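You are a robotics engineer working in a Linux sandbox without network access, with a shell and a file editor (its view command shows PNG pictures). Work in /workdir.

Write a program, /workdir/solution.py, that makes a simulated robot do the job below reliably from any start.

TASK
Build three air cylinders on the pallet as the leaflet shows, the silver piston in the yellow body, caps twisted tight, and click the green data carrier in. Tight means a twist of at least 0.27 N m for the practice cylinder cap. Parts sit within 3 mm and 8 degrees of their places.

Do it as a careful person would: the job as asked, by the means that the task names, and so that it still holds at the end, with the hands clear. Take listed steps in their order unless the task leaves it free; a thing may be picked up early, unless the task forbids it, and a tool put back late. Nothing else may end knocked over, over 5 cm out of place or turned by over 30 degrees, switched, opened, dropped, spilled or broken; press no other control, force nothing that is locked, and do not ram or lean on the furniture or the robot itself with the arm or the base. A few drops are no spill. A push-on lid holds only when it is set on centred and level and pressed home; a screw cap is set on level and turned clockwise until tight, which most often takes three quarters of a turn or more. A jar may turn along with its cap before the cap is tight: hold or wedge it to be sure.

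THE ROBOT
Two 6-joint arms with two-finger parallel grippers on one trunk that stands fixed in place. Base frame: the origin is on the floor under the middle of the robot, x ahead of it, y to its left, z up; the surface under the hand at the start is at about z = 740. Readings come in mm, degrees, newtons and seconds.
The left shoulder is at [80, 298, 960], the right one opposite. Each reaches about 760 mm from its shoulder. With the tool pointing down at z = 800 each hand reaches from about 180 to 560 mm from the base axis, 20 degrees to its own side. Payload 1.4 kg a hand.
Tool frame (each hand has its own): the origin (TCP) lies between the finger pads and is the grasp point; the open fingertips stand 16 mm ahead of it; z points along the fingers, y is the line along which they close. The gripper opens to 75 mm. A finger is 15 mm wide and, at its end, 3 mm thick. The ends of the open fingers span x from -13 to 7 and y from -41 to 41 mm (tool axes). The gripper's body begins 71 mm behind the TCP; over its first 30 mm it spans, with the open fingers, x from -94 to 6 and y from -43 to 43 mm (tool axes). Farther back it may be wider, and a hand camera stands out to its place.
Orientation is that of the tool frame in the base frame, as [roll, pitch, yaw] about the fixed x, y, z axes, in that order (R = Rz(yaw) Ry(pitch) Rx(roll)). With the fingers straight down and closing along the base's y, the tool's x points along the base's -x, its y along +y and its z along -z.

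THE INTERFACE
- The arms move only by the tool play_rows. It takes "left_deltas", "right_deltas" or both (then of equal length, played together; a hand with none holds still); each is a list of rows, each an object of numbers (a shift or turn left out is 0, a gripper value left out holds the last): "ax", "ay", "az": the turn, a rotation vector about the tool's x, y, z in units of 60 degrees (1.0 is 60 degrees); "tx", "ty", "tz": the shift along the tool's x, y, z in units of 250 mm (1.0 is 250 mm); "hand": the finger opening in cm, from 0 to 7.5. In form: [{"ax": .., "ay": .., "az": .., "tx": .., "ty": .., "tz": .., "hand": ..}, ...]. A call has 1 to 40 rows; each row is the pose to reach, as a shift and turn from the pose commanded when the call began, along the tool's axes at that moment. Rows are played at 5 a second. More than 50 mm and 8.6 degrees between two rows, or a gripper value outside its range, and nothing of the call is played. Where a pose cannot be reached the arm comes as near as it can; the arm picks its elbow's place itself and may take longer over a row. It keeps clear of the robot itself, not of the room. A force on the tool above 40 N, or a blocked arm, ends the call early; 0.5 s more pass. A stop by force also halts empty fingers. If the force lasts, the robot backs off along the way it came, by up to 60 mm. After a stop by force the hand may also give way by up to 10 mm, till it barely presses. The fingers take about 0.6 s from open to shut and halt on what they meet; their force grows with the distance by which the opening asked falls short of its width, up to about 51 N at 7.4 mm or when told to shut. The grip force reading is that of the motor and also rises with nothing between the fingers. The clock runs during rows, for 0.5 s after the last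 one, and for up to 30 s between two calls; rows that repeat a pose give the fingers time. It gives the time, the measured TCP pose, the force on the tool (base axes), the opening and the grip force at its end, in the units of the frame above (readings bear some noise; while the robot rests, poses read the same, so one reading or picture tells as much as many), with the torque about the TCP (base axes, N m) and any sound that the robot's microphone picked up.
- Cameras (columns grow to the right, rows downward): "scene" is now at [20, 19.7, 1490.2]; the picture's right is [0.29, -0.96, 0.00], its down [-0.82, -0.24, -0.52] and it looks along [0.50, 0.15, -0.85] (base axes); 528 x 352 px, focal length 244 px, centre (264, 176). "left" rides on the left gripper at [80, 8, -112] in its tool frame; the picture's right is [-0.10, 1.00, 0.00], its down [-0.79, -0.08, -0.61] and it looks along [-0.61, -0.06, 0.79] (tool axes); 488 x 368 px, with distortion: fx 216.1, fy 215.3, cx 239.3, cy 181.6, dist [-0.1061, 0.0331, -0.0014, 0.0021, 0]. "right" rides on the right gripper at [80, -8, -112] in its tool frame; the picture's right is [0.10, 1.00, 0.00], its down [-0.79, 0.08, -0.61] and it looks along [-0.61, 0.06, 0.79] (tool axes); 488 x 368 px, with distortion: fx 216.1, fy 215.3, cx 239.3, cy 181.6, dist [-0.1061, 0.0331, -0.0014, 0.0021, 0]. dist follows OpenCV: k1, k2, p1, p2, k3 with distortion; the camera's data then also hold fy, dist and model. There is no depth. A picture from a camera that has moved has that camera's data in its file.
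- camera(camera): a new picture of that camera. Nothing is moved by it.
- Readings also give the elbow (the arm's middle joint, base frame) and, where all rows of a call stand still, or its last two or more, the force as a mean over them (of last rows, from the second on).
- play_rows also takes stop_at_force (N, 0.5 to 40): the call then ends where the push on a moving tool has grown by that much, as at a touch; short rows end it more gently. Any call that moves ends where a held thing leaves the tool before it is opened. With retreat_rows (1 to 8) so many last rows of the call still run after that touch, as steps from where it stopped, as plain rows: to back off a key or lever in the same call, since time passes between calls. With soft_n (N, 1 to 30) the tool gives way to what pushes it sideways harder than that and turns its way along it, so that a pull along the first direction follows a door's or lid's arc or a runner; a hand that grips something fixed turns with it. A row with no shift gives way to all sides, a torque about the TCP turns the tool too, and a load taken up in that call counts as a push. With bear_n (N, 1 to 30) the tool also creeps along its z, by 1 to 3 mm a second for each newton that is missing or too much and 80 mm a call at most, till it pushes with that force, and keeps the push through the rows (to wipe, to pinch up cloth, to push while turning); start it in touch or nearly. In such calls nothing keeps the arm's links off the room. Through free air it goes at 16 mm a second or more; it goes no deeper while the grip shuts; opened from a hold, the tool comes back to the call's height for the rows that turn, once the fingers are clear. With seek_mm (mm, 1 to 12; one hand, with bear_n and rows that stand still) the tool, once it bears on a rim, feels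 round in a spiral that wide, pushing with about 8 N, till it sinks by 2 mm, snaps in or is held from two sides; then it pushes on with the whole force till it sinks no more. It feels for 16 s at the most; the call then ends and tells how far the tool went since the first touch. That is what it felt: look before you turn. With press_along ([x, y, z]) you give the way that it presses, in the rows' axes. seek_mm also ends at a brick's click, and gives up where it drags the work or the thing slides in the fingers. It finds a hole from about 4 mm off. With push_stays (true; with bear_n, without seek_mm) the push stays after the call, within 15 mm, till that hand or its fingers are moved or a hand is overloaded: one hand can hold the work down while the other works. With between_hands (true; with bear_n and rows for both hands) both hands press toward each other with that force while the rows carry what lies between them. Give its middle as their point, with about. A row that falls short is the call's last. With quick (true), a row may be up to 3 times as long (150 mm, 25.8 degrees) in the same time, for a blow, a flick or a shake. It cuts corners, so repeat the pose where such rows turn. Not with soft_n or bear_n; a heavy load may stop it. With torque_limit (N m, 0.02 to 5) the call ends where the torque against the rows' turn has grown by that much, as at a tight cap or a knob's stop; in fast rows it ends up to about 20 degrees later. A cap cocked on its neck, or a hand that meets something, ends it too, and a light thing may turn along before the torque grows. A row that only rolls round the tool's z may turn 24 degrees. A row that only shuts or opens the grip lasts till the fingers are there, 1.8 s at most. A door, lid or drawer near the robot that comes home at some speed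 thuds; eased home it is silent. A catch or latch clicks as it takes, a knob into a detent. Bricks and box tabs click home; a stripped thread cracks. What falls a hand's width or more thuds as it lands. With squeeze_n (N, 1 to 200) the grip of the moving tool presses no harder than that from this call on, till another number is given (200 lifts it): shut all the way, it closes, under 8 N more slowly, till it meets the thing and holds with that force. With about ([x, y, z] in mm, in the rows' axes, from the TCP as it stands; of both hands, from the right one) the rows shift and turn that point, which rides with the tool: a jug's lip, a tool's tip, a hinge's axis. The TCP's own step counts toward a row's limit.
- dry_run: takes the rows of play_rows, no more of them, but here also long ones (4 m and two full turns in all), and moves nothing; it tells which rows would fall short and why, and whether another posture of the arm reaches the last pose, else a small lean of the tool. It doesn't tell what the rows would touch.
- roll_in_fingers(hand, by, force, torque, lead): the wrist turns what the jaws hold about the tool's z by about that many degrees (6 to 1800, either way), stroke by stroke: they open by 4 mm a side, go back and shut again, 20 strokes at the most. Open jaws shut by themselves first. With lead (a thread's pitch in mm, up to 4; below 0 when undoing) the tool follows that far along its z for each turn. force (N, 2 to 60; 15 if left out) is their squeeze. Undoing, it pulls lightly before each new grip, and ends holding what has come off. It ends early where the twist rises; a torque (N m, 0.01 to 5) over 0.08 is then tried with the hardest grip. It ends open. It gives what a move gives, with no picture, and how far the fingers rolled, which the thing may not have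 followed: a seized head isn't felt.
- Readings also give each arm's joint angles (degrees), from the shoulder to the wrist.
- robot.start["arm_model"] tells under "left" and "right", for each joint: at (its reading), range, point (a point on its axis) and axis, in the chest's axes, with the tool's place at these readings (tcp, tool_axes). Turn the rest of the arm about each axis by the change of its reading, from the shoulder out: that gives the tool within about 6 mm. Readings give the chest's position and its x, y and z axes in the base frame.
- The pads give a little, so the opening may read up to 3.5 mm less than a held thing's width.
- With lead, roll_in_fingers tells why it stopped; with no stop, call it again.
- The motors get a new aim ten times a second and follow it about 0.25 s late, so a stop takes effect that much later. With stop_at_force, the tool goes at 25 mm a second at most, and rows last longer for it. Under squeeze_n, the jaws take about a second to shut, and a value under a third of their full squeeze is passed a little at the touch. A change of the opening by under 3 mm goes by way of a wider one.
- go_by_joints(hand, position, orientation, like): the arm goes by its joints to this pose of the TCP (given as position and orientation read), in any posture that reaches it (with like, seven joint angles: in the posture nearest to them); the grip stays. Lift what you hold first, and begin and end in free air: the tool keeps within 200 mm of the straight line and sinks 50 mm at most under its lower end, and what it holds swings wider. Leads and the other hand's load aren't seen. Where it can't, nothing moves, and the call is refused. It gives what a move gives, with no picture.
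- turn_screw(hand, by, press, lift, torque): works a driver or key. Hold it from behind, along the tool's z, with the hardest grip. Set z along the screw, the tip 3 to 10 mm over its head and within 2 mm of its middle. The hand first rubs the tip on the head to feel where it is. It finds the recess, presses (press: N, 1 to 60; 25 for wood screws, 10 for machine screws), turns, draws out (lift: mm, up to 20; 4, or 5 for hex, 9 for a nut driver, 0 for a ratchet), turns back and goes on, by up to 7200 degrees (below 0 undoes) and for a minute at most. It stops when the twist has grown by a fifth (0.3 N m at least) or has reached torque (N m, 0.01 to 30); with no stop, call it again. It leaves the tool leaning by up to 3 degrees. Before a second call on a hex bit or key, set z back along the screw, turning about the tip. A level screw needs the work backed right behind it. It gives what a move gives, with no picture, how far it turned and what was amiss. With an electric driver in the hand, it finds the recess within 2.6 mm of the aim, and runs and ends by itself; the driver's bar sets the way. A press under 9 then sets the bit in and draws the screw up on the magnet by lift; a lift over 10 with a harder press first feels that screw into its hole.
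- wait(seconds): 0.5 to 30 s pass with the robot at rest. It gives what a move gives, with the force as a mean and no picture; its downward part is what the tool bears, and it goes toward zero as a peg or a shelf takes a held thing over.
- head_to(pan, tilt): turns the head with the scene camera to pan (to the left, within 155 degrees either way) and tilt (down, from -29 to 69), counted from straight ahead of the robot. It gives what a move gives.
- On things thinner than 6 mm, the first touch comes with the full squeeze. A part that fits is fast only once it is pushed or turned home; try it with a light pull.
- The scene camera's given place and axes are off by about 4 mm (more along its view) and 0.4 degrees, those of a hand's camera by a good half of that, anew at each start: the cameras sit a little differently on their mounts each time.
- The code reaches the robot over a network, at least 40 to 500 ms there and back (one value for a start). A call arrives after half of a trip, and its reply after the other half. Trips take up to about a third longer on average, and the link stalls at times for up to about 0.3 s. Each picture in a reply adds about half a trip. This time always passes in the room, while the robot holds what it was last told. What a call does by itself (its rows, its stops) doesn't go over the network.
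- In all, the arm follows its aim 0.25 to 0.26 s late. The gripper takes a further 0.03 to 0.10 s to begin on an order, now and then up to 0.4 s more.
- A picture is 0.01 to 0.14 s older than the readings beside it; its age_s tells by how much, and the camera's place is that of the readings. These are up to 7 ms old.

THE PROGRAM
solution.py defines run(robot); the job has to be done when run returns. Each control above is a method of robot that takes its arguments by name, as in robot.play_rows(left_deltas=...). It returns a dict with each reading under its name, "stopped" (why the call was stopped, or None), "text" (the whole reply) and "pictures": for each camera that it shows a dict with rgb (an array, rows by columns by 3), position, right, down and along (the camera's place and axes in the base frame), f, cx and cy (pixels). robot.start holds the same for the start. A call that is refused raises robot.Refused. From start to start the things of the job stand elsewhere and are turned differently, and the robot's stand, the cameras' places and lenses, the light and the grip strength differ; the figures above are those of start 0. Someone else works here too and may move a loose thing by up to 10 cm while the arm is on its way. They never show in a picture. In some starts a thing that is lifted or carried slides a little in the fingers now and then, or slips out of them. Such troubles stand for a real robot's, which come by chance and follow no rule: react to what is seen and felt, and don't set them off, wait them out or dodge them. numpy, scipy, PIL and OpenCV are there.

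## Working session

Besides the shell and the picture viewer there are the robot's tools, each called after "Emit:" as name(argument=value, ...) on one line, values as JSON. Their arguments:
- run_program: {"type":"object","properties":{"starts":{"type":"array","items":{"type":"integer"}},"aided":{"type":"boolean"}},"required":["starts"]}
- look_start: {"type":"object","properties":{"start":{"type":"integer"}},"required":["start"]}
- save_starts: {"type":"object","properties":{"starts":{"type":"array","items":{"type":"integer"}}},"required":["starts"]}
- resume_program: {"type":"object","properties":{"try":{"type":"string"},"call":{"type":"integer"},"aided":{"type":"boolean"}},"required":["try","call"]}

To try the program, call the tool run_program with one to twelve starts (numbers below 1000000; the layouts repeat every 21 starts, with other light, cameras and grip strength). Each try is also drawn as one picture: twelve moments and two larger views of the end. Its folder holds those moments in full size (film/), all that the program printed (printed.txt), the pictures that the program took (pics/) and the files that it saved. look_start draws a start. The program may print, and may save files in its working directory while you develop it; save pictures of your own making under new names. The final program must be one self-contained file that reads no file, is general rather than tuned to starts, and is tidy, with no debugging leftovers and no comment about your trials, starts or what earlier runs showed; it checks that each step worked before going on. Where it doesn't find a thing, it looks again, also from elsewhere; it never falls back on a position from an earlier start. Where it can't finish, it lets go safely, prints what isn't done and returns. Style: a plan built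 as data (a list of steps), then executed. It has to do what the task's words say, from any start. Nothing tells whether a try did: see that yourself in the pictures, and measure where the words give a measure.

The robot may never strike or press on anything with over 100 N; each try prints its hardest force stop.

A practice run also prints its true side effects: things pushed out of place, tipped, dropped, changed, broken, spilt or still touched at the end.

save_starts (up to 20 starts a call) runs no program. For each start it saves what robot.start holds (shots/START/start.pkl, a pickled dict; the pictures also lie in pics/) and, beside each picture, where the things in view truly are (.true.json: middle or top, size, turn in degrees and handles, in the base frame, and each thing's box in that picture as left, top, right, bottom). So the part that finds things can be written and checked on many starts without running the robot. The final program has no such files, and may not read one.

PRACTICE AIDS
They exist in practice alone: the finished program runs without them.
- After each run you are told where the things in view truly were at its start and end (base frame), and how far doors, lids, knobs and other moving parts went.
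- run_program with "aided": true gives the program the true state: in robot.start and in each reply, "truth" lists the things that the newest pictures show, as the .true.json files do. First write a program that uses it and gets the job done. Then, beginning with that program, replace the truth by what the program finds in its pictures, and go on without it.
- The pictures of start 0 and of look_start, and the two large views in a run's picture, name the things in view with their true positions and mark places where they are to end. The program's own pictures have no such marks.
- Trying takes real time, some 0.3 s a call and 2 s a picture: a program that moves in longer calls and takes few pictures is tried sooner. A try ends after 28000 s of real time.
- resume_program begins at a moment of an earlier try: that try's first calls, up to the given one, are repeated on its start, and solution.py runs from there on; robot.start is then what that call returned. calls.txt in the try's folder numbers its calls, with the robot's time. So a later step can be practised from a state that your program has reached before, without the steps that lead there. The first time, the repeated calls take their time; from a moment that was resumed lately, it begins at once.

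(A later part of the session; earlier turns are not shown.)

```bash
cd /workdir && cat src/f_world.py
```

```text
# ---------------------------------------------------------------- what is where

GREY_PARTS = "spring", "silver piston"
KIT = {"red body": 1, "yellow body": 1, "carrier": 1, "cap": 3, "black piston": 2, "white body": 1, "spring": 3, "silver piston": 1}


def only(*names):
    """Merits for the POSTURES that rule out all parts but these."""
    return np.array([0.0 if posture[0] in names else -99.0 for posture in POSTURES])


def in_doubt(part):
    """Whether it is unclear which metal part this is, or whether it stands."""
    second, first = sorted(map(np.max, np.split(part.looks + only(*GREY_PARTS), [1, 2, 14])))[-2:]
    return part.name in GREY_PARTS and first - second < 0.13


class World:
    """The robot's arms and all that it has seen."""

    def __init__(self, robot):
        self.robot, self.belief = robot, Belief()
        self.belief.put("scene", np.zeros(6), np.r_[4, 4, 4, [0.4 * DEG] * 3])
        self.arms = [Arm(robot, self.belief, name) for name in ("left", "right")]
        self.arms[0].partner, self.arms[1].partner = self.arms[::-1]
        self.fixtures = [Thing(self.belief, name) for name in ("leaflet", "pallet", "piston board", "shell board")]
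        self.pallet, self.parts, self.left, self.letdowns, self.fallen = self.fixtures[1], [], dict(KIT), [], set()
        for arm in self.arms:
            view, fingers = View(robot.start["pictures"][arm.name], self.belief, arm), Fingers(arm)
            view.hidden[:] = 0
            fit = match(view, fingers)
            if fit and fit.quality > 0.4:
                adopt(view, fingers, fit)

    @property
    def things(self):
        return [thing for thing in self.fixtures + self.parts if thing.known]

    def loose(self, *names):
        """The parts of some kinds that are neither held nor in their places, the surest first."""
        parts = [part for part in self.parts if part.known and not part.holder and part.seat is None]
        parts = [part for part in parts if part.name in names or not names]
        return sorted(parts, key=lambda part: (self.failures(part), not part.handled, -part.sightings))

    def failures(self, part):
        """How often it has failed to take such a part from where this one is."""
        return sum(name == part.name and norm(place - part.middle()) < 20 for name, place in self.letdowns)

    def use_up(self, name):
        self.left[name] -= 1
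        for part in self.loose(name) if self.left[name] == 0 else ():
            part.name, part.known = "spring", name == "silver piston"

    def cover(self, view, things, margin):
        return sum((widened(outline(view, thing), margin) for thing in things), np.zeros(view.hidden.shape, np.uint8))

    # -- things that are known

    def track(self, view, thing, quality=0.42):
        """Fits a thing where it is believed to be, and tells whether it is there."""
        fit = match(view, thing, self.things)
        there = bool(fit and fit.quality > quality and fit.surprise < 25)
        if there:
            adopt(view, thing, fit)
        return there

    def in_view(self, view, thing):
        """Whether most of a thing would show in a picture."""
        place, axes, _ = view.relative(thing)
        return len(visible_edges(view, thing, place, axes, self.things).points) > 0.6 * len(thing.shape.edges(-place @ axes).points)

    def track_held(self, view, part):
        """Follows a part that may have slid in the fingers, most likely downward. One coil of a spring looks like the next."""
        firm = match(view, part, self.things)
        if part.name != "spring" and (firm is None or firm.quality < 0.6 or firm.surprise > 12):
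            before, down = self.belief.cov.copy(), np.r_[part.holder.true_pose()[1][2], 0, 0, 0]
            self.belief.loosen(part, np.diag([2, 0.2, 2, 0, 4 * DEG, 0]) ** 2 + 16 * np.outer(down, down))
            slid = match(view, part, self.things)
            if slid and slid.quality > 0.65 and slid.surprise < 12 and (not firm or firm.surprise > 12 or slid.evidence > 1.4 * firm.evidence):
                adopt(view, part, slid)
                return
            self.belief.cov = before
        if firm and firm.quality > 0.55 and firm.surprise < 12:
            adopt(view, part, firm)

    def track_plates(self, view):
        for plate in self.fixtures[1:]:
            if plate.known and (view.arm is None or norm(view.relative(plate)[0]) < 520):
                fit = match(view, plate, self.things)
                if fit and fit.count > 40 and fit.quality > 0.5 + 10 / fit.count and fit.surprise < 30:
                    adopt(view, plate, fit)
                elif fit and fit.count > 70 and view.arm and view.arm.partner.parked:
                    self.find_fixture(view, plate)

    def look(self, arm, at_load=True):
        """A new picture from a hand's camera, which first shows where the hand and its load are."""
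        view = View(arm.picture(), self.belief, arm)
        if arm.held and at_load:
            self.track_held(view, arm.held)
        self.track_plates(view)
        return view

    # -- things that are not

    def find_fixture(self, view, thing):
        """Searches the whole picture for a big thing; it stays as it was unless the find is clear."""
        others = [other for other in self.things if other is not thing and (other.seat is None or thing is not self.pallet)]
        trial, fits, doubt = self.spare(thing.name), [], 4 if isinstance(thing.shape, Plate) else 16
        for place, axes in likely_poses(view, thing.shape, self.cover(view, others, 2)):
            axes = facing_caps(view, thing.shape, place, axes)
            trial.put(place, axes, [doubt, doubt, 0, 0, 0, 2 * DEG])
            fit = match(view, trial, others)
            if fit and fit.count > 90:
                fits.append((fit.quality * fit.count ** 0.25, place, axes, fit))
        trial.known = False
        fits.sort(key=lambda entry: -entry[0])
        if fits and fits[0][3].quality > 0.55:
            merit, place, axes, fit = fits[0]
            if not any(entry[0] > 0.92 * merit and entry[2][:, 0] @ axes[:, 0] < 0.5 for entry in fits):
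                if thing.known and view.arm:
                    view.arm.doubt(0.02)
                thing.put(place, axes, [40, 40, 0.05, 0, 0, 20 * DEG])
                adopt(view, thing, fit)
                for part in self.parts:
                    if part.known and part.seat is not None and not part.holder and thing is self.pallet:
                        part.put(*self.on_pallet(part.seat), [1.5, 1.5, 0.3, 0, 0, 0])

    def on_pallet(self, seat):
        place, axes = self.pallet.pose()
        return place + axes @ seat, axes

    def spare(self, name):
        """A fresh thing, in the room of a false sighting if there is any."""
        part = next((part for part in self.parts if not part.known and not part.handled), None)
        if part is None:
            self.parts.append(Thing(self.belief, name))
            return self.parts[-1]
        part.__init__(self.belief, name)
        return part

    def support(self, place, name):
        """The height on which a part rests at a place, and the doubt about it."""
        for plate in self.fixtures[1:]:
            origin, axes = plate.pose()
            spot = ((place - origin) @ axes)[:2]
            if plate.known and (abs(spot) < plate.shape.half).all():
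                if name == "cap" and any(norm(spot - peg) < 20 for peg in plate.shape.pegs):
                    return TABLE + PEG_TOP - 4, 0.5
                if any(norm(spot - pocket[:2]) < pocket[2] - SHAPES[name].radius + 10 for pocket in plate.shape.pockets):
                    return TABLE + plate.shape.top - 3.5, 2.0
                return TABLE + plate.shape.top, 0.5
        return TABLE, 0.05

    def rest(self, part, view, pixel, axis):
        """Puts a part where a pixel of its middle shows it, resting with its axis in a given direction."""
        eye, ray = view.pose()[0], view.ray(pixel)
        axes = turn_between(UP, axis) if axis[2] > -0.9 else np.diag([1.0, -1, -1])
        middle = axis * part.shape.top / 2
        height = middle[2] - (part.shape.hull @ axes[2]).min()

        def place_on(level):
            return eye + ray * (level + height - eye[2]) / ray[2]
        for guess in (22, 11, 0) if part.name == "cap" else (0, 11, 22):
            level, doubt = self.support(place_on(TABLE + guess), part.name)
            if abs(level - TABLE - guess) < 7:
                break
        part.put(place_on(level) - middle, axes, [4, 4, doubt, 0, 0, 8 * DEG * norm(axis[:2])])

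    def settle(self, part, view, pixel, axis, things):
        """Finds out where and how a part rests that shows at a pixel, most likely along an axis; tells how well it fits."""
        def tried(axis):
            self.rest(part, view, pixel, axis)
            fit = match(view, part, others)
            if fit is None:
                return 0, pixel, axis
            place, axes, _ = view.relative(part)
            middle = place + fit.twist[:3] + rot(fit.twist[3:]) @ axes[:, 2] * part.shape.top / 2
            return fit.quality * (1 - 0.004 * fit.surprise), view.pixels(middle) if fit.quality > 0.45 else pixel, axis

        others = [thing for thing in things if thing.sightings > 2 or thing.handled or thing in self.fixtures]
        best, fallen = tried(axis), part.name in self.fallen
        if best[0] < 0.55 + 0.2 * fallen and part.name not in GREY_PARTS and norm(view.relative(part)[0]) < 240 + 150 * fallen:
            axes = [unit(axis - DROOP) for axis in LYING[::2]] if "piston" in part.name else LYING[::2] + [-UP] * fallen
            other = max(map(tried, axes), key=lambda entry: entry[0])
            best = other if other[0] > best[0] + 0.15 else best
        self.rest(part, view, *best[1:])
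        return best[0]

    def busy(self, view):
        """The pixels in which the plates have edges of their own."""
        mask = np.zeros(view.hidden.shape, np.uint8)
        for plate in self.fixtures[1:]:
            if plate.known:
                shape = plate.shape
                face = np.array([(x * (shape.half[0] - 16), y * (shape.half[1] - 16), shape.top) for x in (-1, 1) for y in (-1, 1)])
                mask |= widened(outline(view, plate), 3) & ~outline(view, plate, face)
                marks = [ring(np.array([x, y, shape.top]), r + 3, 16, 1, GREY).points for x, y, r in shape.pockets]
                marks += [np.vstack([ring(np.r_[peg, z], PEG_RADIUS + 5, 12, 1, GREY).points for z in (shape.top, PEG_TOP)])
                          for peg in shape.pegs]
                if shape.label:
                    marks.append(np.array([(x, y, shape.top) for x in shape.label[:2] for y in shape.label[2:]]))
                for points in marks:
                    mask |= widened(outline(view, plate, points), 3)
        return mask

    def sight(self, spotter, name, pixel, merit, unseen):
        """Takes in that a part may show at a pixel. Returns the part, new or one of the unseen, if it fits."""
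        view, trial, axis, names = spotter.view, self.spare(name), UP, GREY_PARTS if name in GREY_PARTS else (name,)
        self.rest(trial, view, pixel, UP)
        weight = (250 / norm(trial.middle() - view.pose()[0])) ** 2
        if name in GREY_PARTS:
            merits, pixels = spotter.likenesses(trial.middle())
            if merits.max() < 0.33:
                trial.known = False
                return None
            self.rest(trial, view, pixels[merits.argmax()], UP)
        part = next((part for part in unseen if part.name in names
                     and norm(part.middle() - trial.middle()) < 10 + 0.8 * part.shape.radius), trial)
        if name in GREY_PARTS:
            trial.looks = part.looks + weight * merits
            best = np.argmax(trial.looks + only(*filter(self.left.get, names)))
            (trial.name, axis, _), pixel = POSTURES[best], pixels[best]
        quality = self.settle(trial, view, pixel, axis, [thing for thing in self.things if thing is not part])
        trial.known = False
        if quality < (0.35 if name in HUES else 0.45 if name in GREY_PARTS else 0.55):
            return None
        part.name, part.looks = trial.name, trial.looks
        part.sightings += 1.5 * weight * min(merit, 2) * quality ** 2 * (1 if part.name == "spring" or stands(trial.axes) else 0.4)
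        part.put(*trial.pose(), self.belief.spread(trial.local_pose()[2]))
        return part

    def still_there(self, spotter, part):
        """Whether a part shows where it is believed, though it may be half hidden."""
        view = spotter.view
        if part.name in GREY_PARTS:
            merits = spotter.likenesses(part.middle(), search=8)[0]
            if max(merits + only(part.name)) > 0.42 and self.track(view, part, 0.45):
                return True
        return self.track(view, part, 0.6)

    def observe(self, view):
        """Brings what is known of the loose things in line with a picture; returns the parts seen in it."""
        for thing in self.fixtures[1 if view.arm else 0:]:
            if not thing.known:
                self.find_fixture(view, thing)
        if view.arm is None:
            return []
        taken = [thing for thing in self.things if thing.holder or thing.seat is not None or thing.name == "leaflet"]
        spotter, unseen, seen = Spotter(view, self.cover(view, taken, 5), self.busy(view)), self.loose(), []
        for name in (name for name, count in self.left.items() if count and name != "silver piston"):
            for spot in spotter.spots(name):
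                part = self.sight(spotter, name, *spot, unseen)
                if part:
                    seen.append(part)
                    unseen = [other for other in unseen if other is not part]
                    spotter.account_for(widened(outline(view, part), 5))
        blind = view.hidden + self.cover(view, taken + seen, 0)
        for part in unseen:
            mask, weight = outline(view, part), (250 / norm(part.middle() - view.pose()[0])) ** 2
            twins = [other for other in seen if norm(part.middle() - other.middle()) < 0.8 * (part.shape.radius + other.shape.radius)]
            if any(other.name == part.name or other.sightings > part.sightings for other in twins):
                part.known = False
            elif mask.any() and weight > 0.4:
                self.belief.loosen(part, [1, 1, 0, 0, 0, 0])
                if part.sure and self.still_there(spotter, part):
                    seen.append(part)
                elif blind[mask > 0].mean() < 0.1:
                    part.sightings = min(part.sightings, 2.5) - 1.2 * weight
                    part.known = part.sightings > 0
        return seen

    def start_afresh(self):
        """Forgets the loose things and much of what was learnt about the arms."""
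        for thing in self.loose() + self.fixtures:
            thing.known = False
        for arm in self.arms:
            arm.doubt(0.3)
```

```bash
cd /workdir && cat src/g_ways.py src/i_job.py
```

```text
# ---------------------------------------------------------------- ways to hold a part

TILTS = np.arange(-10, 51, 5) * DEG
OFFSETS = np.arange(-90, 91, 15) * DEG
TILT_RANGE = -30 * DEG, 45 * DEG
RIGHTS_ITSELF = 28 * DEG
# How far the robot's trunk reaches ahead and up.
TRUNK = 185, 865


def hand_points(opening):
    """Points on the fingers, the gripper's body and the camera, and the room that each wants."""
    sections = [(17, -6, 6, 3), (7, -13, 8, 3.5), (-5, -20, 9, 4), (-22, -32, 10, 9.5), (-40, -45, 11, 15), (-66, -62, 12, 22)]
    fingers = [(x, side * (opening / 2 + y), z) for z, back, front, thickness in sections
               for x in np.linspace(back, front, 4) for y in (0, thickness) for side in (1, -1)]
    blocks = [(x, y, z) for x, z, half in [(x, -71, 46) for x in range(-94, 13, 15)] + [(-94, -101, 46), (-94, -150, 50)]
              + [(45, -100, 37), (70, -100, 37), (97, -99, 37), (111, -117, 37)] for y in np.linspace(-half, half, 7)]
    return np.array(fingers + blocks), np.r_[np.zeros(len(fingers)), np.full(len(blocks), 7.0)]


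def tip_for(shape, place, axes, tool):
    """Where the fingertips go to hold a part, standing or lying, when the tool has the given axes."""
    axis, along = axes[:, 2], tool[:, 2]
    middle = place + axis * shape.hold
    if stands(axes):
        return middle + 4 * (along - axis * (along @ axis))
    height = middle[2] - place[2] - (shape.hull @ axes[2]).min()
    return middle + along * min((height - 3.5 - 6 * norm(along[:2])) / -along[2], 7)


def upright_tilt(axis):
    """The tilt of the hand at which a part stands upright whose axis is given in the tool's axes."""
    return np.arctan2(-axis[0], -axis[2])


@dataclass
class Way:
    """How a hand comes to a part, how awkward that is, and whether the part can then go straight to its seat."""
    cost: float
    arm: Arm
    yaw: float
    tilt: float
    opening: float
    through: bool = False

    @property
    def axes(self):
        return tool_axes(self.yaw, self.tilt)


def cheapest(ways):
    return min((way for way in ways if way and way.cost < np.inf), key=lambda way: way.cost, default=None)


def best_way(arm, part, tip_at, tilt, yaws, obstacles):
    """The best of some yaws for a hand whose tips are to be at tip_at(axes); None if none will do.
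    The fingers open less where there is little room."""
    frames = np.array([tool_axes(yaw, tilt) for yaw in yaws])
    origins = np.array([tip_at(axes) - axes @ TIP for axes in frames])
    near = [thing for thing in obstacles if isinstance(thing.shape, Leaflet) or norm(thing.pose()[0] - origins[0]) < 320]
    for spare, least, extra in ((22, 2, 0), (11, -1, 6)):
        points, wanted = hand_points(part.shape.width + spare)
        points = points @ frames.transpose(0, 2, 1) + origins[:, None]
        gaps = [points[..., 2] - TABLE, (points[..., ::2] - TRUNK).max(-1)] + [thing.gap(points) for thing in near]
        room = (np.min(gaps, axis=0) - wanted).min(1)
        costs = (abs(wrap(yaws - arm.heading(origins[0]))) / (40 * DEG) + np.maximum(10 - room, 0) / 2
                 + 0.3 * ((tilt - 8 * DEG) / (12 * DEG)) ** 2 + 0.5 * arm.parked + extra)
        for best in [k for k in np.argsort(costs) if room[k] > least][:5]:
            q, reached = arm.solve(origins[best], frames[best])
            if reached and arm.strain(q) < np.inf:
                q, reached = arm.joints_for(origins[best], frames[best], q)
                if reached and arm.strain(q) < np.inf:
                    return Way(costs[best] + arm.strain(q), arm, yaws[best], tilt, part.shape.width + spare)
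    return None


@dataclass
class Seat:
    """The place for a part's foot, in the axes of its host, with the opening's rim above it. The part is aimed
    from a height over the rim, off the middle by shift, and let go of at a depth under the rim. It leans toward
    the shoulder as it goes in: its low edge enters first, and the rim then guides the rest."""
    host: Thing
    spot: np.ndarray
    rim: float
    height: float
    depth: float
    lean: float
    shift: float

    def outward(self, arm):
        return unit((self.place() - arm.points[0]) * [1, 1, 0])

    def axis(self, arm):
        return UP * np.cos(self.lean) - self.outward(arm) * np.sin(self.lean)

    def place(self, above=0.0):
        place, axes = self.host.pose()
        return place + axes @ self.spot + above * UP


class Planner:
    """Chooses arms, yaws and tilts that reach and keep clear of what the world holds."""

    def __init__(self, world):
        self.world = world

    def obstacles(self, *but):
        return [thing for thing in self.world.things if thing not in but and not thing.holder
                and (thing.sure or thing.sightings > 0.7)]

    def taking(self, arm, part, tilt):
        place, axes = part.pose()
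        yaws = np.arctan2(axes[1, 2], axes[0, 2]) + np.array([0, np.pi]) if abs(axes[2, 2]) < 0.7 else arm.heading(place) + OFFSETS
        return best_way(arm, part, lambda tool: tip_for(part.shape, place, axes, tool), tilt, yaws, self.obstacles(part))

    def putting(self, arm, part, tilt, seat):
        """The more the hand tilts, the less exactly its camera sees where a slim part's foot is."""
        place = seat.place(seat.rim - seat.depth)
        way = best_way(arm, part, lambda tool: tip_for(part.shape, place, np.eye(3), tool), tilt + seat.lean,
                       arm.heading(place) + OFFSETS, self.obstacles(part, seat.host))
        return way and replace(way, cost=way.cost + part.shape.slim * max(tilt / DEG - 18, 0) / 1.5)

    def setting_down(self, arm, part, tilt):
        """A free spot on the table, if possible between the arms, and the way to it. The tilt gives if it has to."""
        spots = np.mgrid[260:561:15, -460:461:20, TABLE:TABLE + 1].reshape(3, -1).T
        obstacles = self.obstacles(part)
        room = np.min([thing.gap(spots + 3 * UP) for thing in obstacles], axis=0) - part.shape.radius
        spots, room = spots[room > 20], room[room > 20]
        for tilt in tilt * np.array([1, 0.8, 0.5, 0]):
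            costs = np.maximum(55 - room, 0) * 5 + norm((spots[:, :2] - ((330, 120 * arm.side) if tilt < -15 * DEG else (360, 0))) * (1.5, 1))
            for _ in range(min(len(spots), 60)):
                spot = spots[costs.argmin()]
                way = best_way(arm, part, lambda tool: spot + 8 * UP, tilt, arm.heading(spot) + OFFSETS[4:-4], obstacles)
                if way:
                    return spot, way
                costs[norm(spots - spot) < 28] += 1000
        raise Trouble("there is no free spot on the table")

    def toward(self, part, seat):
        """The way to take a part so that it can go straight to its seat, or else be stood up or handed on; or None."""
        arms, axes = self.world.arms, part.pose()[1]
        if stands(axes):
            ways = [way for arm in arms for tilt in TILTS if (way := self.taking(arm, part, tilt))]
            through = [replace(way, cost=way.cost + 0.7 * onward.cost - (30 if part.handled else 5), through=True)
                       for way in ways if (onward := self.putting(way.arm, part, way.tilt, seat))]
            return cheapest(through + ways)
        ways = [way for arm in arms for tilt in np.arange(-30, 46, 5) * DEG if (way := self.taking(arm, part, tilt))]
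        if axes[2, 2] < -0.7:
            return cheapest(replace(way, cost=way.cost - abs(way.tilt / DEG - 8)) for way in ways)
        return cheapest(way for way in ways if self.rights(part, way.axes.T @ axes[:, 2])) or cheapest(ways)

    @staticmethod
    def rights(part, axis):
        """Whether a part held with this axis can be set down so that it comes to stand."""
        tilts = [upright_tilt(axis * sign) for sign in ((1, -1) if part.name == "spring" else (1,))]
        return any(abs(tilt - np.clip(tilt, *TILT_RANGE)) < RIGHTS_ITSELF for tilt in tilts)


# ---------------------------------------------------------------- the job

STATIONS = {"red": -74.0, "yellow": 0.0, "white": 74.0}
# For what goes into a body: its seat's level, and the rim, height, depth, lean and shift of that seat.
# A spring is aimed short, since its foot passes the rod's top before the arm's arc has brought it to the rim.
INSIDE = {"black piston": (4, 23, 7, 9, 12 * DEG, 0.7), "silver piston": (4, 23, 7, 9, 12 * DEG, 0.7),
          "spring": (8, 19, 10, 8.5, 9 * DEG, -1.0), "cap": (23, 7, 6, 4, 4 * DEG, 0.2)}
ATTEMPTS = 6
TIGHT_READING = 0.58
FREE_TURN = 50 * DEG
# The helping hand comes from a little below the cylinder's foot, which keeps its fingers out of the other's way.
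HELPER_TILT = 110 * DEG


@dataclass
class Tightening:
    """How far the tightening of a cap has got: which arm turns it, the tilt at which that arm carries the
    cylinder, the height at which its fingertips take the cap, and how far the cap has turned freely."""
    arm: Arm = None
    tilt: float = 0.0
    height: float = 31.5
    free: float = 0.0
    done: bool = False


class Job:
    """The steps that a plan is made of. Each checks its own result and raises Trouble if that is wrong."""

    def __init__(self, robot):
        self.world = World(robot)
        self.hands = Hands(self.world)
        self.bodies, self.tightenings = {}, {station: Tightening() for station in STATIONS}

    def carry_out(self, action, *details):
        """Tries a step till it works. Before each new try the hands put down what they hold, which may have
        shifted in the fingers; now and then all is looked at afresh."""
        for attempt in range(ATTEMPTS):
            try:
                if attempt:
                    self.hands.empty(but=self.bodies.values())
                if attempt in (2, 4) and not any(arm.held for arm in self.world.arms):
                    self.world.start_afresh()
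                    self.look_around()
                getattr(self, action)(*details)
                return True
            except Trouble as trouble:
                print(action, *details, "-", trouble)
                self.hands.recover()
        return False

    def clear_away(self):
        """Lets go of everything and takes the hands out of the way."""
        for arm in self.world.arms * 2:
            try:
                self.hands.empty()
                self.hands.park(arm)
            except Trouble as trouble:
                print("While clearing away,", trouble)
                self.hands.recover()

    def pocket(self, station):
        return Seat(self.world.pallet, np.array([STATIONS[station], 14, 22]), 6, 6, 7, 4 * DEG, 0.2)

    def bring(self, name, seat):
        """Gets a part into a hand that reaches its seat, and leads it in."""
        hands = self.hands
        part = next((arm.held for arm in self.world.arms if arm.held), None)
        if part is None or not hands.way_to(part, seat):
            hands.empty()
            part = hands.fetch(name, seat)
        hands.lead_in(part, seat)
        return part

    def insert(self, name, seat):
        part = self.bring(name, seat)
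        arm = part.holder
        self.hands.let_go(arm)
        self.hands.check_seated(arm, part, seat)
        return part

    def look_around(self):
        self.hands.survey()
        if not self.world.pallet.known:
            self.hands.find_pallet()

    def set_body(self, station):
        seat = self.pocket(station)
        self.bodies[station] = self.insert(f"{station} body", seat)
        self.bodies[station].seat = seat.spot
        self.world.use_up(f"{station} body")

    def inside(self, name, station):
        level, *entry = INSIDE[name]
        return Seat(self.bodies[station], level * UP, *entry)

    def drop_in(self, name, station):
        seat = self.inside(name, station)
        part = self.bring(name, seat)
        arm = part.holder
        self.hands.open_on(arm, 8)
        self.hands.forget(part)
        self.hands.feel_over(arm, part, seat)
        self.world.use_up(name)

    def set_cap(self, station):
        self.hands.forget(self.insert("cap", self.inside("cap", station)))
        self.world.use_up("cap")
        self.bodies[station].name = f"{station} cylinder"

    def click_carrier(self):
        seat = Seat(self.world.pallet, np.array([0, -38, 22]), 6, 5, 2.5, 0.0, 0.0)
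        carrier = self.bring("carrier", seat)
        arm = carrier.holder
        arm.grip(0, FIRM)
        if not any("snap" in arm.seek(force) for force in (15, 21)):
            raise Trouble("the carrier does not click")
        self.hands.let_go(arm)
        self.hands.check_seated(arm, carrier, seat)
        carrier.seat = seat.spot
        self.world.use_up("carrier")

    # -- tightening takes both hands, since a body turns in its pocket before its cap is tight

    @staticmethod
    def meeting(arm):
        """Where an arm offers a cylinder to the other hand: its foot, its lean and the two hands' yaws."""
        helper, place = arm.partner, np.array([370, 60 * arm.side, 880.0])
        own, others = (unit((place - one.points[0]) * [1, 1, 0]) for one in (arm, helper))
        lean = turn_between(UP, unit(UP + 0.67 * others - 0.19 * own))
        return place, lean, helper.heading(place) - 90 * DEG * arm.side, helper.heading(place)

    def sight_between_hands(self, arm, cylinder):
        """Looks at the cylinder that the other hand holds."""
        self.world.belief.loosen(cylinder, [0.7] * 3 + [0.5 * DEG] * 3)
        self.hands.see(arm, cylinder)

    def hand_over(self, arm, cylinder):
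        """The other hand takes hold of a cylinder's body from the side, and this one lets go."""
        hands, helper = self.hands, arm.partner
        place, lean, yaw, helper_yaw = self.meeting(arm)
        origin, axes = hands.over(cylinder, np.zeros(3), yaw)
        hands.travel(arm, place + lean @ origin, lean @ axes)
        self.world.look(arm)

        def beside(back):
            foot, frame = cylinder.pose()
            tool = turn_between(lean[:, 2], frame[:, 2]) @ lean @ tool_axes(helper_yaw, HELPER_TILT)
            return foot + 10 * frame[:, 2] + (6 - back) * tool[:, 2] - tool @ TIP, tool
        helper.swing(helper.joints_for(*beside(70))[0], 75)
        for back in (35, 0):
            hands.see(helper, cylinder)
            helper.go(*beside(back), step=8)
        self.world.track(self.world.look(helper), cylinder)
        origin, tool = beside(0)
        helper.trim(TIP, origin + tool @ TIP, 0, 1.5, 2.5)
        hands.close_on(helper, cylinder, FIRM)
        self.release_above(arm, cylinder, 28)

    @staticmethod
    def release_above(arm, cylinder, rise):
        arm.follow([arm.q])
        arm.grip(62)
        arm.shift(cylinder.pose()[1][:, 2] * rise)

    def from_above(self, arm, cylinder, height, yaw, tilt):
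        """Puts the open fingers round the cylinder that the other hand holds, with their tips at a height on it."""
        def tool():
            lean = self.meeting(arm)[1]
            return turn_between(lean[:, 2], cylinder.pose()[1][:, 2]) @ lean @ tool_axes(yaw, tilt)

        def tip_at(level):
            return tip_for(replace(cylinder.shape, hold=level), np.zeros(3), np.eye(3), cylinder.pose()[1].T @ tool()) \
                @ cylinder.pose()[1].T + cylinder.pose()[0]
        arm.go(tip_at(46) - tool() @ TIP, tool(), 62)
        self.sight_between_hands(arm, cylinder)
        arm.go(tip_at(height) - tool() @ TIP, tool(), step=5)
        for _ in range(3):
            self.sight_between_hands(arm, cylinder)
            before = arm.q
            arm.trim(TIP, tip_at(height), 0, 1.5, 0.7 if height > 25 else 2)
            if arm.q is before:
                break

    def twist(self, arm, cylinder):
        """Turns the gripped cap clockwise. Returns how far it went freely, and whether it then stopped hard."""
        (place, axes), (origin, tool), free, angle = cylinder.pose(), arm.true_pose(arm.q), 0.0, 0.0
        for goal in np.r_[15, 35, 55:125:8] * DEG:
            path = [arm.q]
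            for angle in np.linspace(angle, goal, int((goal - angle) / (8.1 * DEG)) + 2)[1:]:
                turn = rot(-axes[:, 2] * angle)
                path.append(arm.joints_for(place + turn @ (origin - place), turn @ tool, path[-1])[0])
            arm.follow(path[1:], load=np.r_[-3 * axes[:, 2], 0, 0, 0])
            torque = arm.moment @ axes[:, 2]
            if arm.width < 42:
                break
            if torque > TIGHT_READING:
                return free, True
            free = angle if torque < 0.35 else free
        return free, False

    def turn_cap(self, cylinder, state):
        """Turns the cap till it stops. A stop with no free turn before it means that the fingers have the body too."""
        arm = state.arm
        for _ in range(5):
            self.from_above(arm, cylinder, state.height, self.meeting(arm)[2] + 55 * DEG, 0)
            arm.grip(39, FIRM)
            free, hard = self.twist(arm, cylinder) if arm.width > 44 else (0.0, False)
            state.free += free
            state.done = hard and state.free >= FREE_TURN
            self.release_above(arm, cylinder, 15)
            if state.done:
                return
            state.height += 0.8 if hard else -0.7
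        raise Trouble("the cap does not come tight")

    def lift(self, cylinder, seat):
        """Takes a cylinder out of its pocket, or from wherever it has fallen."""
        hands = self.hands
        self.world.left[cylinder.name] = 1
        if cylinder.seat is None:
            return hands.fetch(cylinder.name, seat, FIRM)
        way = hands.planner.toward(cylinder, seat)
        if way is None:
            raise Trouble("no hand can take the cylinder")
        hands.hover(cylinder, way)
        if not self.world.track(self.world.look(way.arm), cylinder):
            hands.find_pallet()
            raise Trouble("the cylinder is not where it was")
        hands.take(cylinder, way, FIRM)
        return cylinder

    def tighten(self, station):
        hands, seat, state = self.hands, self.pocket(station), self.tightenings[station]
        if self.bodies[station].holder is None:
            state.arm = None
            self.bodies[station] = self.lift(self.bodies[station], seat)
        cylinder = self.bodies[station]
        if state.arm is None:
            state.arm, state.tilt = cylinder.holder, upright_tilt(cylinder.local_pose()[1][:, 2])
        arm, helper = state.arm, state.arm.partner
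        if not state.done:
            if cylinder.holder is arm:
                self.hand_over(arm, cylinder)
            self.turn_cap(cylinder, state)
        if cylinder.holder is helper:
            self.from_above(arm, cylinder, cylinder.shape.hold, self.meeting(arm)[2], state.tilt)
            hands.close_on(arm, cylinder, FIRM)
            helper.grip(75)
            helper.shift(-helper.true_pose()[1][:, 2] * 65, step=15)
        self.bodies[station] = self.insert(cylinder.name, seat)
        self.bodies[station].seat = seat.spot
        self.world.use_up(cylinder.name)


PLAN = [
    ("look_around",),
    ("set_body", "red"), ("set_body", "yellow"), ("set_body", "white"),
    ("drop_in", "black piston", "red"), ("drop_in", "silver piston", "yellow"), ("drop_in", "black piston", "white"),
    ("drop_in", "spring", "red"), ("drop_in", "spring", "yellow"), ("drop_in", "spring", "white"),
    ("set_cap", "red"), ("set_cap", "yellow"), ("set_cap", "white"),
    ("tighten", "red"), ("tighten", "yellow"), ("tighten", "white"),
    ("click_carrier",),
]


def run(robot):
    job, steps = Job(robot), list(PLAN)
    while steps and job.carry_out(*steps[0]):
        steps.pop(0)
    job.clear_away()
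    for step in steps:
        print("Not done:", *step)
```

```bash
cd /workdir && cat src/h_skills.py
```

```text
# ---------------------------------------------------------------- looking about, taking and putting

CLEAR = TABLE + 68
CRUISE = TABLE + 90
GENTLE, FIRM = 30, 200
# Radius, height and tilt of the poses from which a hand surveys the table.
LOOKOUTS = (350, 915, -12 * DEG), (510, 880, 18 * DEG)


class Hands:
    """What the two hands can do with single parts."""

    def __init__(self, world):
        self.world, self.planner = world, Planner(world)

    # -- getting about

    @staticmethod
    def lowest(arm, place, axes):
        """The height of the lowest point of a hand and its load at a pose."""
        points = hand_points(arm.width)[0]
        if arm.held:
            foot, frame, _ = arm.held.local_pose()
            points = np.vstack([points, arm.held.shape.hull @ frame.T + foot])
        return place[2] + (points @ axes[2]).min()

    def raised(self, arm, place, axes, level):
        """A place that lies higher, and a little nearer to the shoulder, if the hand is under a level there."""
        rise = max(level - self.lowest(arm, place, axes), 0)
        return place + rise * UP - 0.3 * rise * unit((place - arm.points[0]) * [1, 1, 0])

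    def rise(self, arm):
        place, axes = arm.true_pose(arm.q)
        if self.lowest(arm, place, axes) < CLEAR - 5:
            arm.shift((CLEAR - self.lowest(arm, place, axes)) * UP)
            place, axes = arm.true_pose(arm.q)
        if self.lowest(arm, place, axes) < CRUISE - 10:
            arm.go(self.raised(arm, place, axes, CRUISE), axes)

    def park(self, arm):
        if not arm.parked:
            self.rise(arm)
            arm.swing(arm.solve(np.array([230, 480 * arm.side, 960.0]), tool_axes(40 * DEG * arm.side, 0))[0])
            arm.parked = True

    def travel(self, arm, place, axes, opening=None):
        """Takes a hand over everything to a pose in the clear; the other hand makes way."""
        self.park(arm.partner)
        here, frame = arm.true_pose(arm.q)
        if norm(here - place) > 40 or norm(turn_of(axes @ frame.T)) > 35 * DEG or self.lowest(arm, here, frame) < CLEAR - 8:
            self.rise(arm)
            arm.swing(arm.joints_for(self.raised(arm, place, axes, CRUISE), axes)[0], opening)
        arm.go(place, axes, opening)

    def recover(self):
        """After a trouble: gets the hands clear, and finds out whether they still hold their parts."""
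        for arm in self.world.arms:
            if arm.has_lost_load():
                self.world.fallen.add(arm.held.name)
                self.forget(arm.held)
        for arm in sorted(self.world.arms, key=lambda arm: arm.held is not None):
            try:
                if not arm.held and not arm.parked:
                    arm.grip(min(arm.width + 14, 75))
                    arm.shift(-35 * arm.true_pose()[1][:, 2])
                self.rise(arm)
                if arm.adrift:
                    arm.jump(arm.q + arm.pulling(0))
            except Trouble as trouble:
                print("While getting clear,", trouble)

    def empty(self, but=()):
        """Sets down what the hands hold."""
        for arm in self.world.arms:
            if arm.held and arm.held not in but:
                self.set_aside(arm.held)

    @staticmethod
    def forget(part):
        part.hand_to(None)
        part.known = False

    # -- looking

    def search(self, found, near=None):
        """Looks over the table, beginning near a place, until something is found."""
        lookouts = []
        for arm in self.world.arms:
            for (radius, height, tilt), sense in zip(LOOKOUTS, (1, -1)):
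                for heading in np.array([35, 12, -12, -35]) * DEG * sense * arm.side:
                    out = np.array([np.cos(heading), np.sin(heading), 0])
                    place = arm.points[0] * [1, 1, 0] + radius * out + height * UP
                    lookouts.append((arm, place, tool_axes(heading, tilt), place + 70 * out))
        if near is not None:
            lookouts.sort(key=lambda lookout: norm((lookout[3] - near)[:2]) + 60 * lookout[0].parked)
        for arm, place, axes, _ in lookouts:
            if found():
                break
            self.travel(arm, place, axes, None if arm.held else 75)
            self.world.observe(self.world.look(arm))
        return found()

    def survey(self):
        """Looks at the whole table, with the head and then with the hands."""
        for arm in self.world.arms:
            self.park(arm)
        self.world.robot.head_to(pan=8, tilt=60)
        view = View(self.world.robot.camera(camera="scene")["pictures"]["scene"], self.world.belief)
        self.world.observe(view)
        self.search(lambda: False)

    def see(self, arm, thing, at_load=True):
        """Takes a picture in which a thing has to show where it is believed."""
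        if not self.world.track(self.world.look(arm, at_load), thing):
            raise Trouble(f"the {thing.name} is not where it was")

    def find_pallet(self):
        pallet = self.world.pallet
        near, pallet.known = pallet.pose()[0] if pallet.known else None, False
        if not self.search(lambda: pallet.known, near):
            self.survey()
        if not pallet.known:
            raise Trouble("the pallet is nowhere to be seen")

    def find(self, name, near):
        """The likeliest loose part of a kind. Springs and silver pistons look alike from afar."""
        def untried(*names):
            return [part for part in world.loose(*names) if (part.sightings > 0.6 or part.handled) and not world.failures(part)]

        world = self.world
        if not self.search(lambda: untried(name), near) and name in GREY_PARTS:
            part = max((part for part in untried(*GREY_PARTS) if not part.handled), default=None,
                       key=lambda part: max(part.looks + only(name)) / max(part.looks))
            if part:
                part.name, part.looks = name, part.looks + only(name)
        if not world.loose(name):
            raise Trouble(f"no {name} is to be seen")
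        return (untried(name) or world.loose(name))[0]

    # -- taking

    def hover(self, part, way):
        """Takes the open hand over a part, high enough for its camera to see the part past other things."""
        place = tip_for(part.shape, *part.pose(), way.axes) - way.axes @ TIP + 40 * UP
        place += max(CLEAR - self.lowest(way.arm, place, way.axes), 0) * UP
        for _ in range(3):
            sight = np.linspace(part.middle() - 4 * UP, place + way.axes @ way.arm.mount[0], 40)
            place += 15 * UP * any(thing.gap(sight).min() < 3 for thing in self.planner.obstacles(part))
        self.travel(way.arm, place, way.axes, 75)

    def make_sure(self, part, way):
        """Looks at a part from close by, and from aside too if that leaves a doubt. Tells whether it shows."""
        world, tip = self.world, part.middle() + 50 * UP
        aside = best_way(way.arm, part, lambda _: tip, way.tilt, way.yaw + np.array([-50, 50]) * DEG, self.planner.obstacles(part))
        shows = False
        for outlook in filter(None, (way, aside)):
            if part.known and (not shows or in_doubt(part)):
                self.hover(part, outlook)
                view = world.look(way.arm)
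                if part in world.observe(view):
                    world.track(view, part)
                    shows = True
        return shows and part.known

    def fetch(self, name, seat, squeeze=GENTLE):
        """Finds a part, makes sure of it from close by, and takes it. If that grip will not do for its seat,
        the part is set down within easy reach and taken again."""
        world, near = self.world, None
        for _ in range(9):
            part = self.find(name, near)
            way, near = self.planner.toward(part, seat), part.middle()
            if way is None:
                world.letdowns.append((name, near))
            elif not self.make_sure(part, way):
                part.known = False
            elif part.name == name and norm(part.middle() - near) < 15:
                better = self.planner.toward(part, seat)
                if better and better.arm is way.arm:
                    self.take(part, better, squeeze)
                    if better.through:
                        return part
                    self.set_aside(part)
        raise Trouble(f"no {name} could be taken")

    def come_down(self, part, way):
        """Brings the open fingers down round a part. Something else may hide the part from the camera by then."""
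        def tip():
            return tip_for(part.shape, *part.pose(), way.axes)

        def overlap():
            place, axes = part.pose()
            return place[2] + (part.shape.hull @ axes[2]).max() - tip()[2]

        arm, world = way.arm, self.world
        arm.go(tip() + (overlap() + 9) * UP - way.axes @ TIP, way.axes, way.opening, step=15)
        view = world.look(arm)
        if not world.track(view, part) and world.in_view(view, part):
            raise Trouble(f"the {part.name} is not where it was")
        aside = way.axes[:, 1] * (way.axes[:, 1] @ arm.dip(TIP)[1]) * overlap() / 2
        arm.trim(TIP, tip() + aside, overlap() + 7, 1.5, 4)
        arm.sink(TIP, (arm.at(TIP) - tip())[2])
        for _ in range(2):
            world.track(world.look(arm), part)
            before = arm.q
            arm.trim(TIP, tip(), 0, 1.4, 1.4)
            if arm.q is before:
                break

    def close_on(self, arm, part, squeeze):
        """Grips a part, which comes to sit midway between the fingers."""
        arm.grip(0, squeeze)
        if not part.shape.width - 3.5 < arm.width < part.shape.width + 3:
            self.world.letdowns.append((part.name, part.middle()))
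            if part.name in GREY_PARTS and 5 < arm.width < 22:
                part.name, part.handled = "spring" if arm.width > 14 else "silver piston", True
                part.looks = only(part.name)
            raise Trouble(f"the fingers shut to {arm.width:.0f} mm, which is not the part's width")
        part.hand_to(arm)
        foot, axes, slopes = part.local_pose()
        middle, belief = axes[:, 2] * (part.shape.hold + 4), self.world.belief
        belief.loosen(part, [0.5, 2, 0.3, 2 * DEG, 1 * DEG, 3 * DEG * (not stands(part.pose()[1]))])
        belief.learn(np.vstack([carried(slopes, middle)[1], np.cross(axes[:, 2], [0, 1, 0]) @ slopes[3:]]),
                     -np.array([foot[1] + middle[1], axes[1, 2]]), np.diag([0.2, 0.5 * DEG]) ** 2)

    def take(self, part, way, squeeze=GENTLE):
        arm = way.arm
        self.hover(part, way)
        self.come_down(part, way)
        self.close_on(arm, part, squeeze)
        arm.shift(max(CLEAR - self.lowest(arm, *arm.true_pose()), 30) * UP)
        self.world.look(arm)

    # -- putting

    @staticmethod
    def open_on(arm, by=13):
        """Takes the push off the fingers and opens them a little."""
        arm.follow([arm.q])
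        arm.held.hand_to(None)
        arm.grip(arm.width + by)

    def withdraw(self, arm):
        arm.shift(max(CLEAR - self.lowest(arm, *arm.true_pose()), 25) * UP)

    def let_go(self, arm):
        self.open_on(arm)
        self.withdraw(arm)

    def set_aside(self, part):
        """Sets a held part on a free spot: upright if the hand can tilt so far, else lying along the arm."""
        arm, (foot, axes, _) = part.holder, part.local_pose()
        if part.name == "spring" and abs(upright_tilt(-axes[:, 2])) < abs(upright_tilt(axes[:, 2])):
            foot, axes = foot + axes[:, 2] * part.shape.top, axes @ np.diag([1.0, -1, -1])
            part.put(foot, axes, [0.5, 0.2, 0.5, 0.01, 0.03, 0.01])
        tilt = upright_tilt(axes[:, 2])
        upright = self.planner.rights(part, axes[:, 2])
        tilt = np.clip(tilt if upright else tilt - np.sign(tilt) * 90 * DEG, *TILT_RANGE)
        spot, way = self.planner.setting_down(arm, part, tilt)
        hull = (part.shape.hull @ axes.T + foot) @ way.axes.T
        place = spot - np.r_[hull.mean(0)[:2], hull[:, 2].min()]
        self.travel(arm, place + (CLEAR - TABLE) * UP, way.axes)
        self.world.observe(self.world.look(arm))
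        if min(thing.gap(spot + 3 * UP) for thing in self.planner.obstacles(part)) < part.shape.radius + 8:
            raise Trouble("the spot is not free any more")
        arm.go(place + 8 * UP, way.axes, step=12)
        self.world.look(arm)
        arm.sink(foot, self.lowest_of(part) - TABLE + 2.5, load=np.zeros(6))
        middle, axis = part.middle(), UP if upright else part.pose()[1][:, 2]
        self.let_go(arm)
        place = middle - axis * part.shape.top / 2
        part.put(np.r_[place[:2], TABLE] if upright else place, turn_between(UP, axis), [3, 3, 0.1, 0, 0, 0])
        part.looks, part.sightings = only(part.name), 2.0

    @staticmethod
    def lowest_of(part):
        place, axes = part.pose()
        return place[2] + (part.shape.hull @ axes[2]).min()

    @staticmethod
    def over(part, target, yaw, axis=UP):
        """The tool's pose at which a held part has its foot at a target and points along an axis."""
        foot, axes, _ = part.local_pose()
        tool = tool_axes(yaw, 0)
        tool = turn_between(UP, axis) @ turn_between(tool @ axes[:, 2], UP) @ tool
        return target - tool @ foot, tool

    def way_to(self, part, seat):
        """The way in which the hand that holds a part brings it to a seat, or None."""
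        tilt = upright_tilt(part.local_pose()[1][:, 2])
        return self.planner.putting(part.holder, part, tilt, seat) if -20 * DEG < tilt < 55 * DEG else None

    def carry_to(self, part, seat):
        """Brings a held part high over its seat, which may have been moved. Returns the hand's yaw."""
        arm, world = part.holder, self.world
        for _ in range(4):
            way, target = self.way_to(part, seat), seat.place(seat.rim + 40)
            if way is None:
                raise Trouble("the seat is out of this hand's reach")
            self.travel(arm, *self.over(part, target, way.yaw, seat.axis(arm)))
            if not world.track(world.look(arm), seat.host):
                self.find_pallet()
            elif norm((seat.place() - target)[:2]) < 12:
                return way.yaw
        raise Trouble(f"the {seat.host.name} does not show")

    def aim(self, part, seat, yaw, shift):
        """Brings a held part to where sinking takes its foot through the opening, outward of the middle by shift."""
        def target():
            return seat.place(seat.rim) + shift * seat.outward(arm)

        arm = part.holder
        arm.go(*self.over(part, target() + (seat.height + 2) * UP, yaw, seat.axis(arm)), step=10)
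        for attempt in range(4):
            self.see(arm, seat.host, at_load=not part.shape.slim)
            before = arm.q
            miss = arm.trim(part.local_pose()[0], target(), seat.height, 0.45 + 0.15 * attempt, 2.2)
            if arm.q is before:
                break
        if miss > 1.5:
            raise Trouble(f"the {part.name} does not come over its seat")

    def lead_in(self, part, seat):
        """Lowers a held part's foot into the opening. In a deep bore, the height reached tells whether it is in,
        or else which of its edges has met something."""
        def height():
            return (part.pose()[0] - seat.place(seat.rim))[2]

        arm, yaw, shift = part.holder, self.carry_to(part, seat), seat.shift
        edge = part.shape.radius * np.sin(seat.lean)
        for _ in range(3):
            self.aim(part, seat, yaw, shift)
            for extra in (0.0, 0.5 * DEG):
                arm.sink(part.local_pose()[0], height() + seat.depth, load=np.zeros(6), extra=extra)
                if seat.rim < 10 or height() < -edge - 2:
                    return
                if height() > 0.5:
                    break
            shift += 1.1 if abs(height() - edge) < 1.7 else -1.1
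        raise Trouble(f"the {part.name} does not go into the {seat.host.name}")

    def feel_over(self, arm, part, seat):
        """Shuts the fingers just over a body, and then looks into its bore. A part that sticks out is pinched
        upright, from changing sides, till it drops in."""
        def tip():
            return seat.host.pose()[0] + (seat.host.shape.top + 6 + 6 * norm(tool[:2, 2])) * UP

        tool, unseen = arm.true_pose(arm.q)[1], 0
        for turn in np.array([45, -45, 0, 45, -45, 0]) * DEG:
            arm.go(tip() - tool @ TIP, tool, step=10)
            arm.trim(TIP, tip(), 0, 2, 1.5)
            arm.grip(0, 6)
            empty = arm.width < 3
            arm.grip(arm.width + 8)
            self.withdraw(arm)
            arm.grip(60)
            view = self.world.look(arm)
            if empty and self.world.track(view, seat.host) and in_bore(view, seat.host, part.name):
                return
            unseen += empty
            if unseen == 3:
                break
            yaws = arm.heading(tip()) + turn * np.array([1, 0.7, 0.4])
            way = cheapest(best_way(arm, part, lambda _: tip(), tilt, yaws[k:k + 1], self.planner.obstacles(part, seat.host))
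                           for k in range(3) for tilt in TILTS[2::2])
            tool = way.axes if way else tool
            self.travel(arm, tip() + 25 * UP - tool @ TIP, tool)
        raise Trouble(f"the {part.name} does not sit in the {seat.host.name}")

    def check_seated(self, arm, part, seat):
        """Looks whether a part that was let go of sits right. If not, it counts as loose again."""
        def supposing(place, sigma):
            part.put(place, np.eye(3), sigma)
            return match(view, part, world.things)

        view, world = self.world.look(arm), self.world
        world.track(view, seat.host)
        low = supposing(seat.place(), [0.6, 0.6, 0.4, 0.7 * DEG, 0.7 * DEG, 0])
        high = supposing(seat.place(0.7 * seat.rim), [2, 2, 0.25 * seat.rim + 1, 5 * DEG, 5 * DEG, 0])
        if high and high.quality > 0.55 and (low is None or low.surprise > 20 or high.evidence > 1.15 * low.evidence):
            adopt(view, part, high)
            place, axes = part.pose()
            if (place - seat.place())[2] > 2 or lean_of(axes[:, 2]) > 4 * DEG:
                part.sightings = 2.0
                raise Trouble(f"the {part.name} rests on the rim")
        part.put(seat.place(), np.eye(3), [0.6, 0.6, 0.2, 0, 0, 0])
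        world.track(view, part)
```

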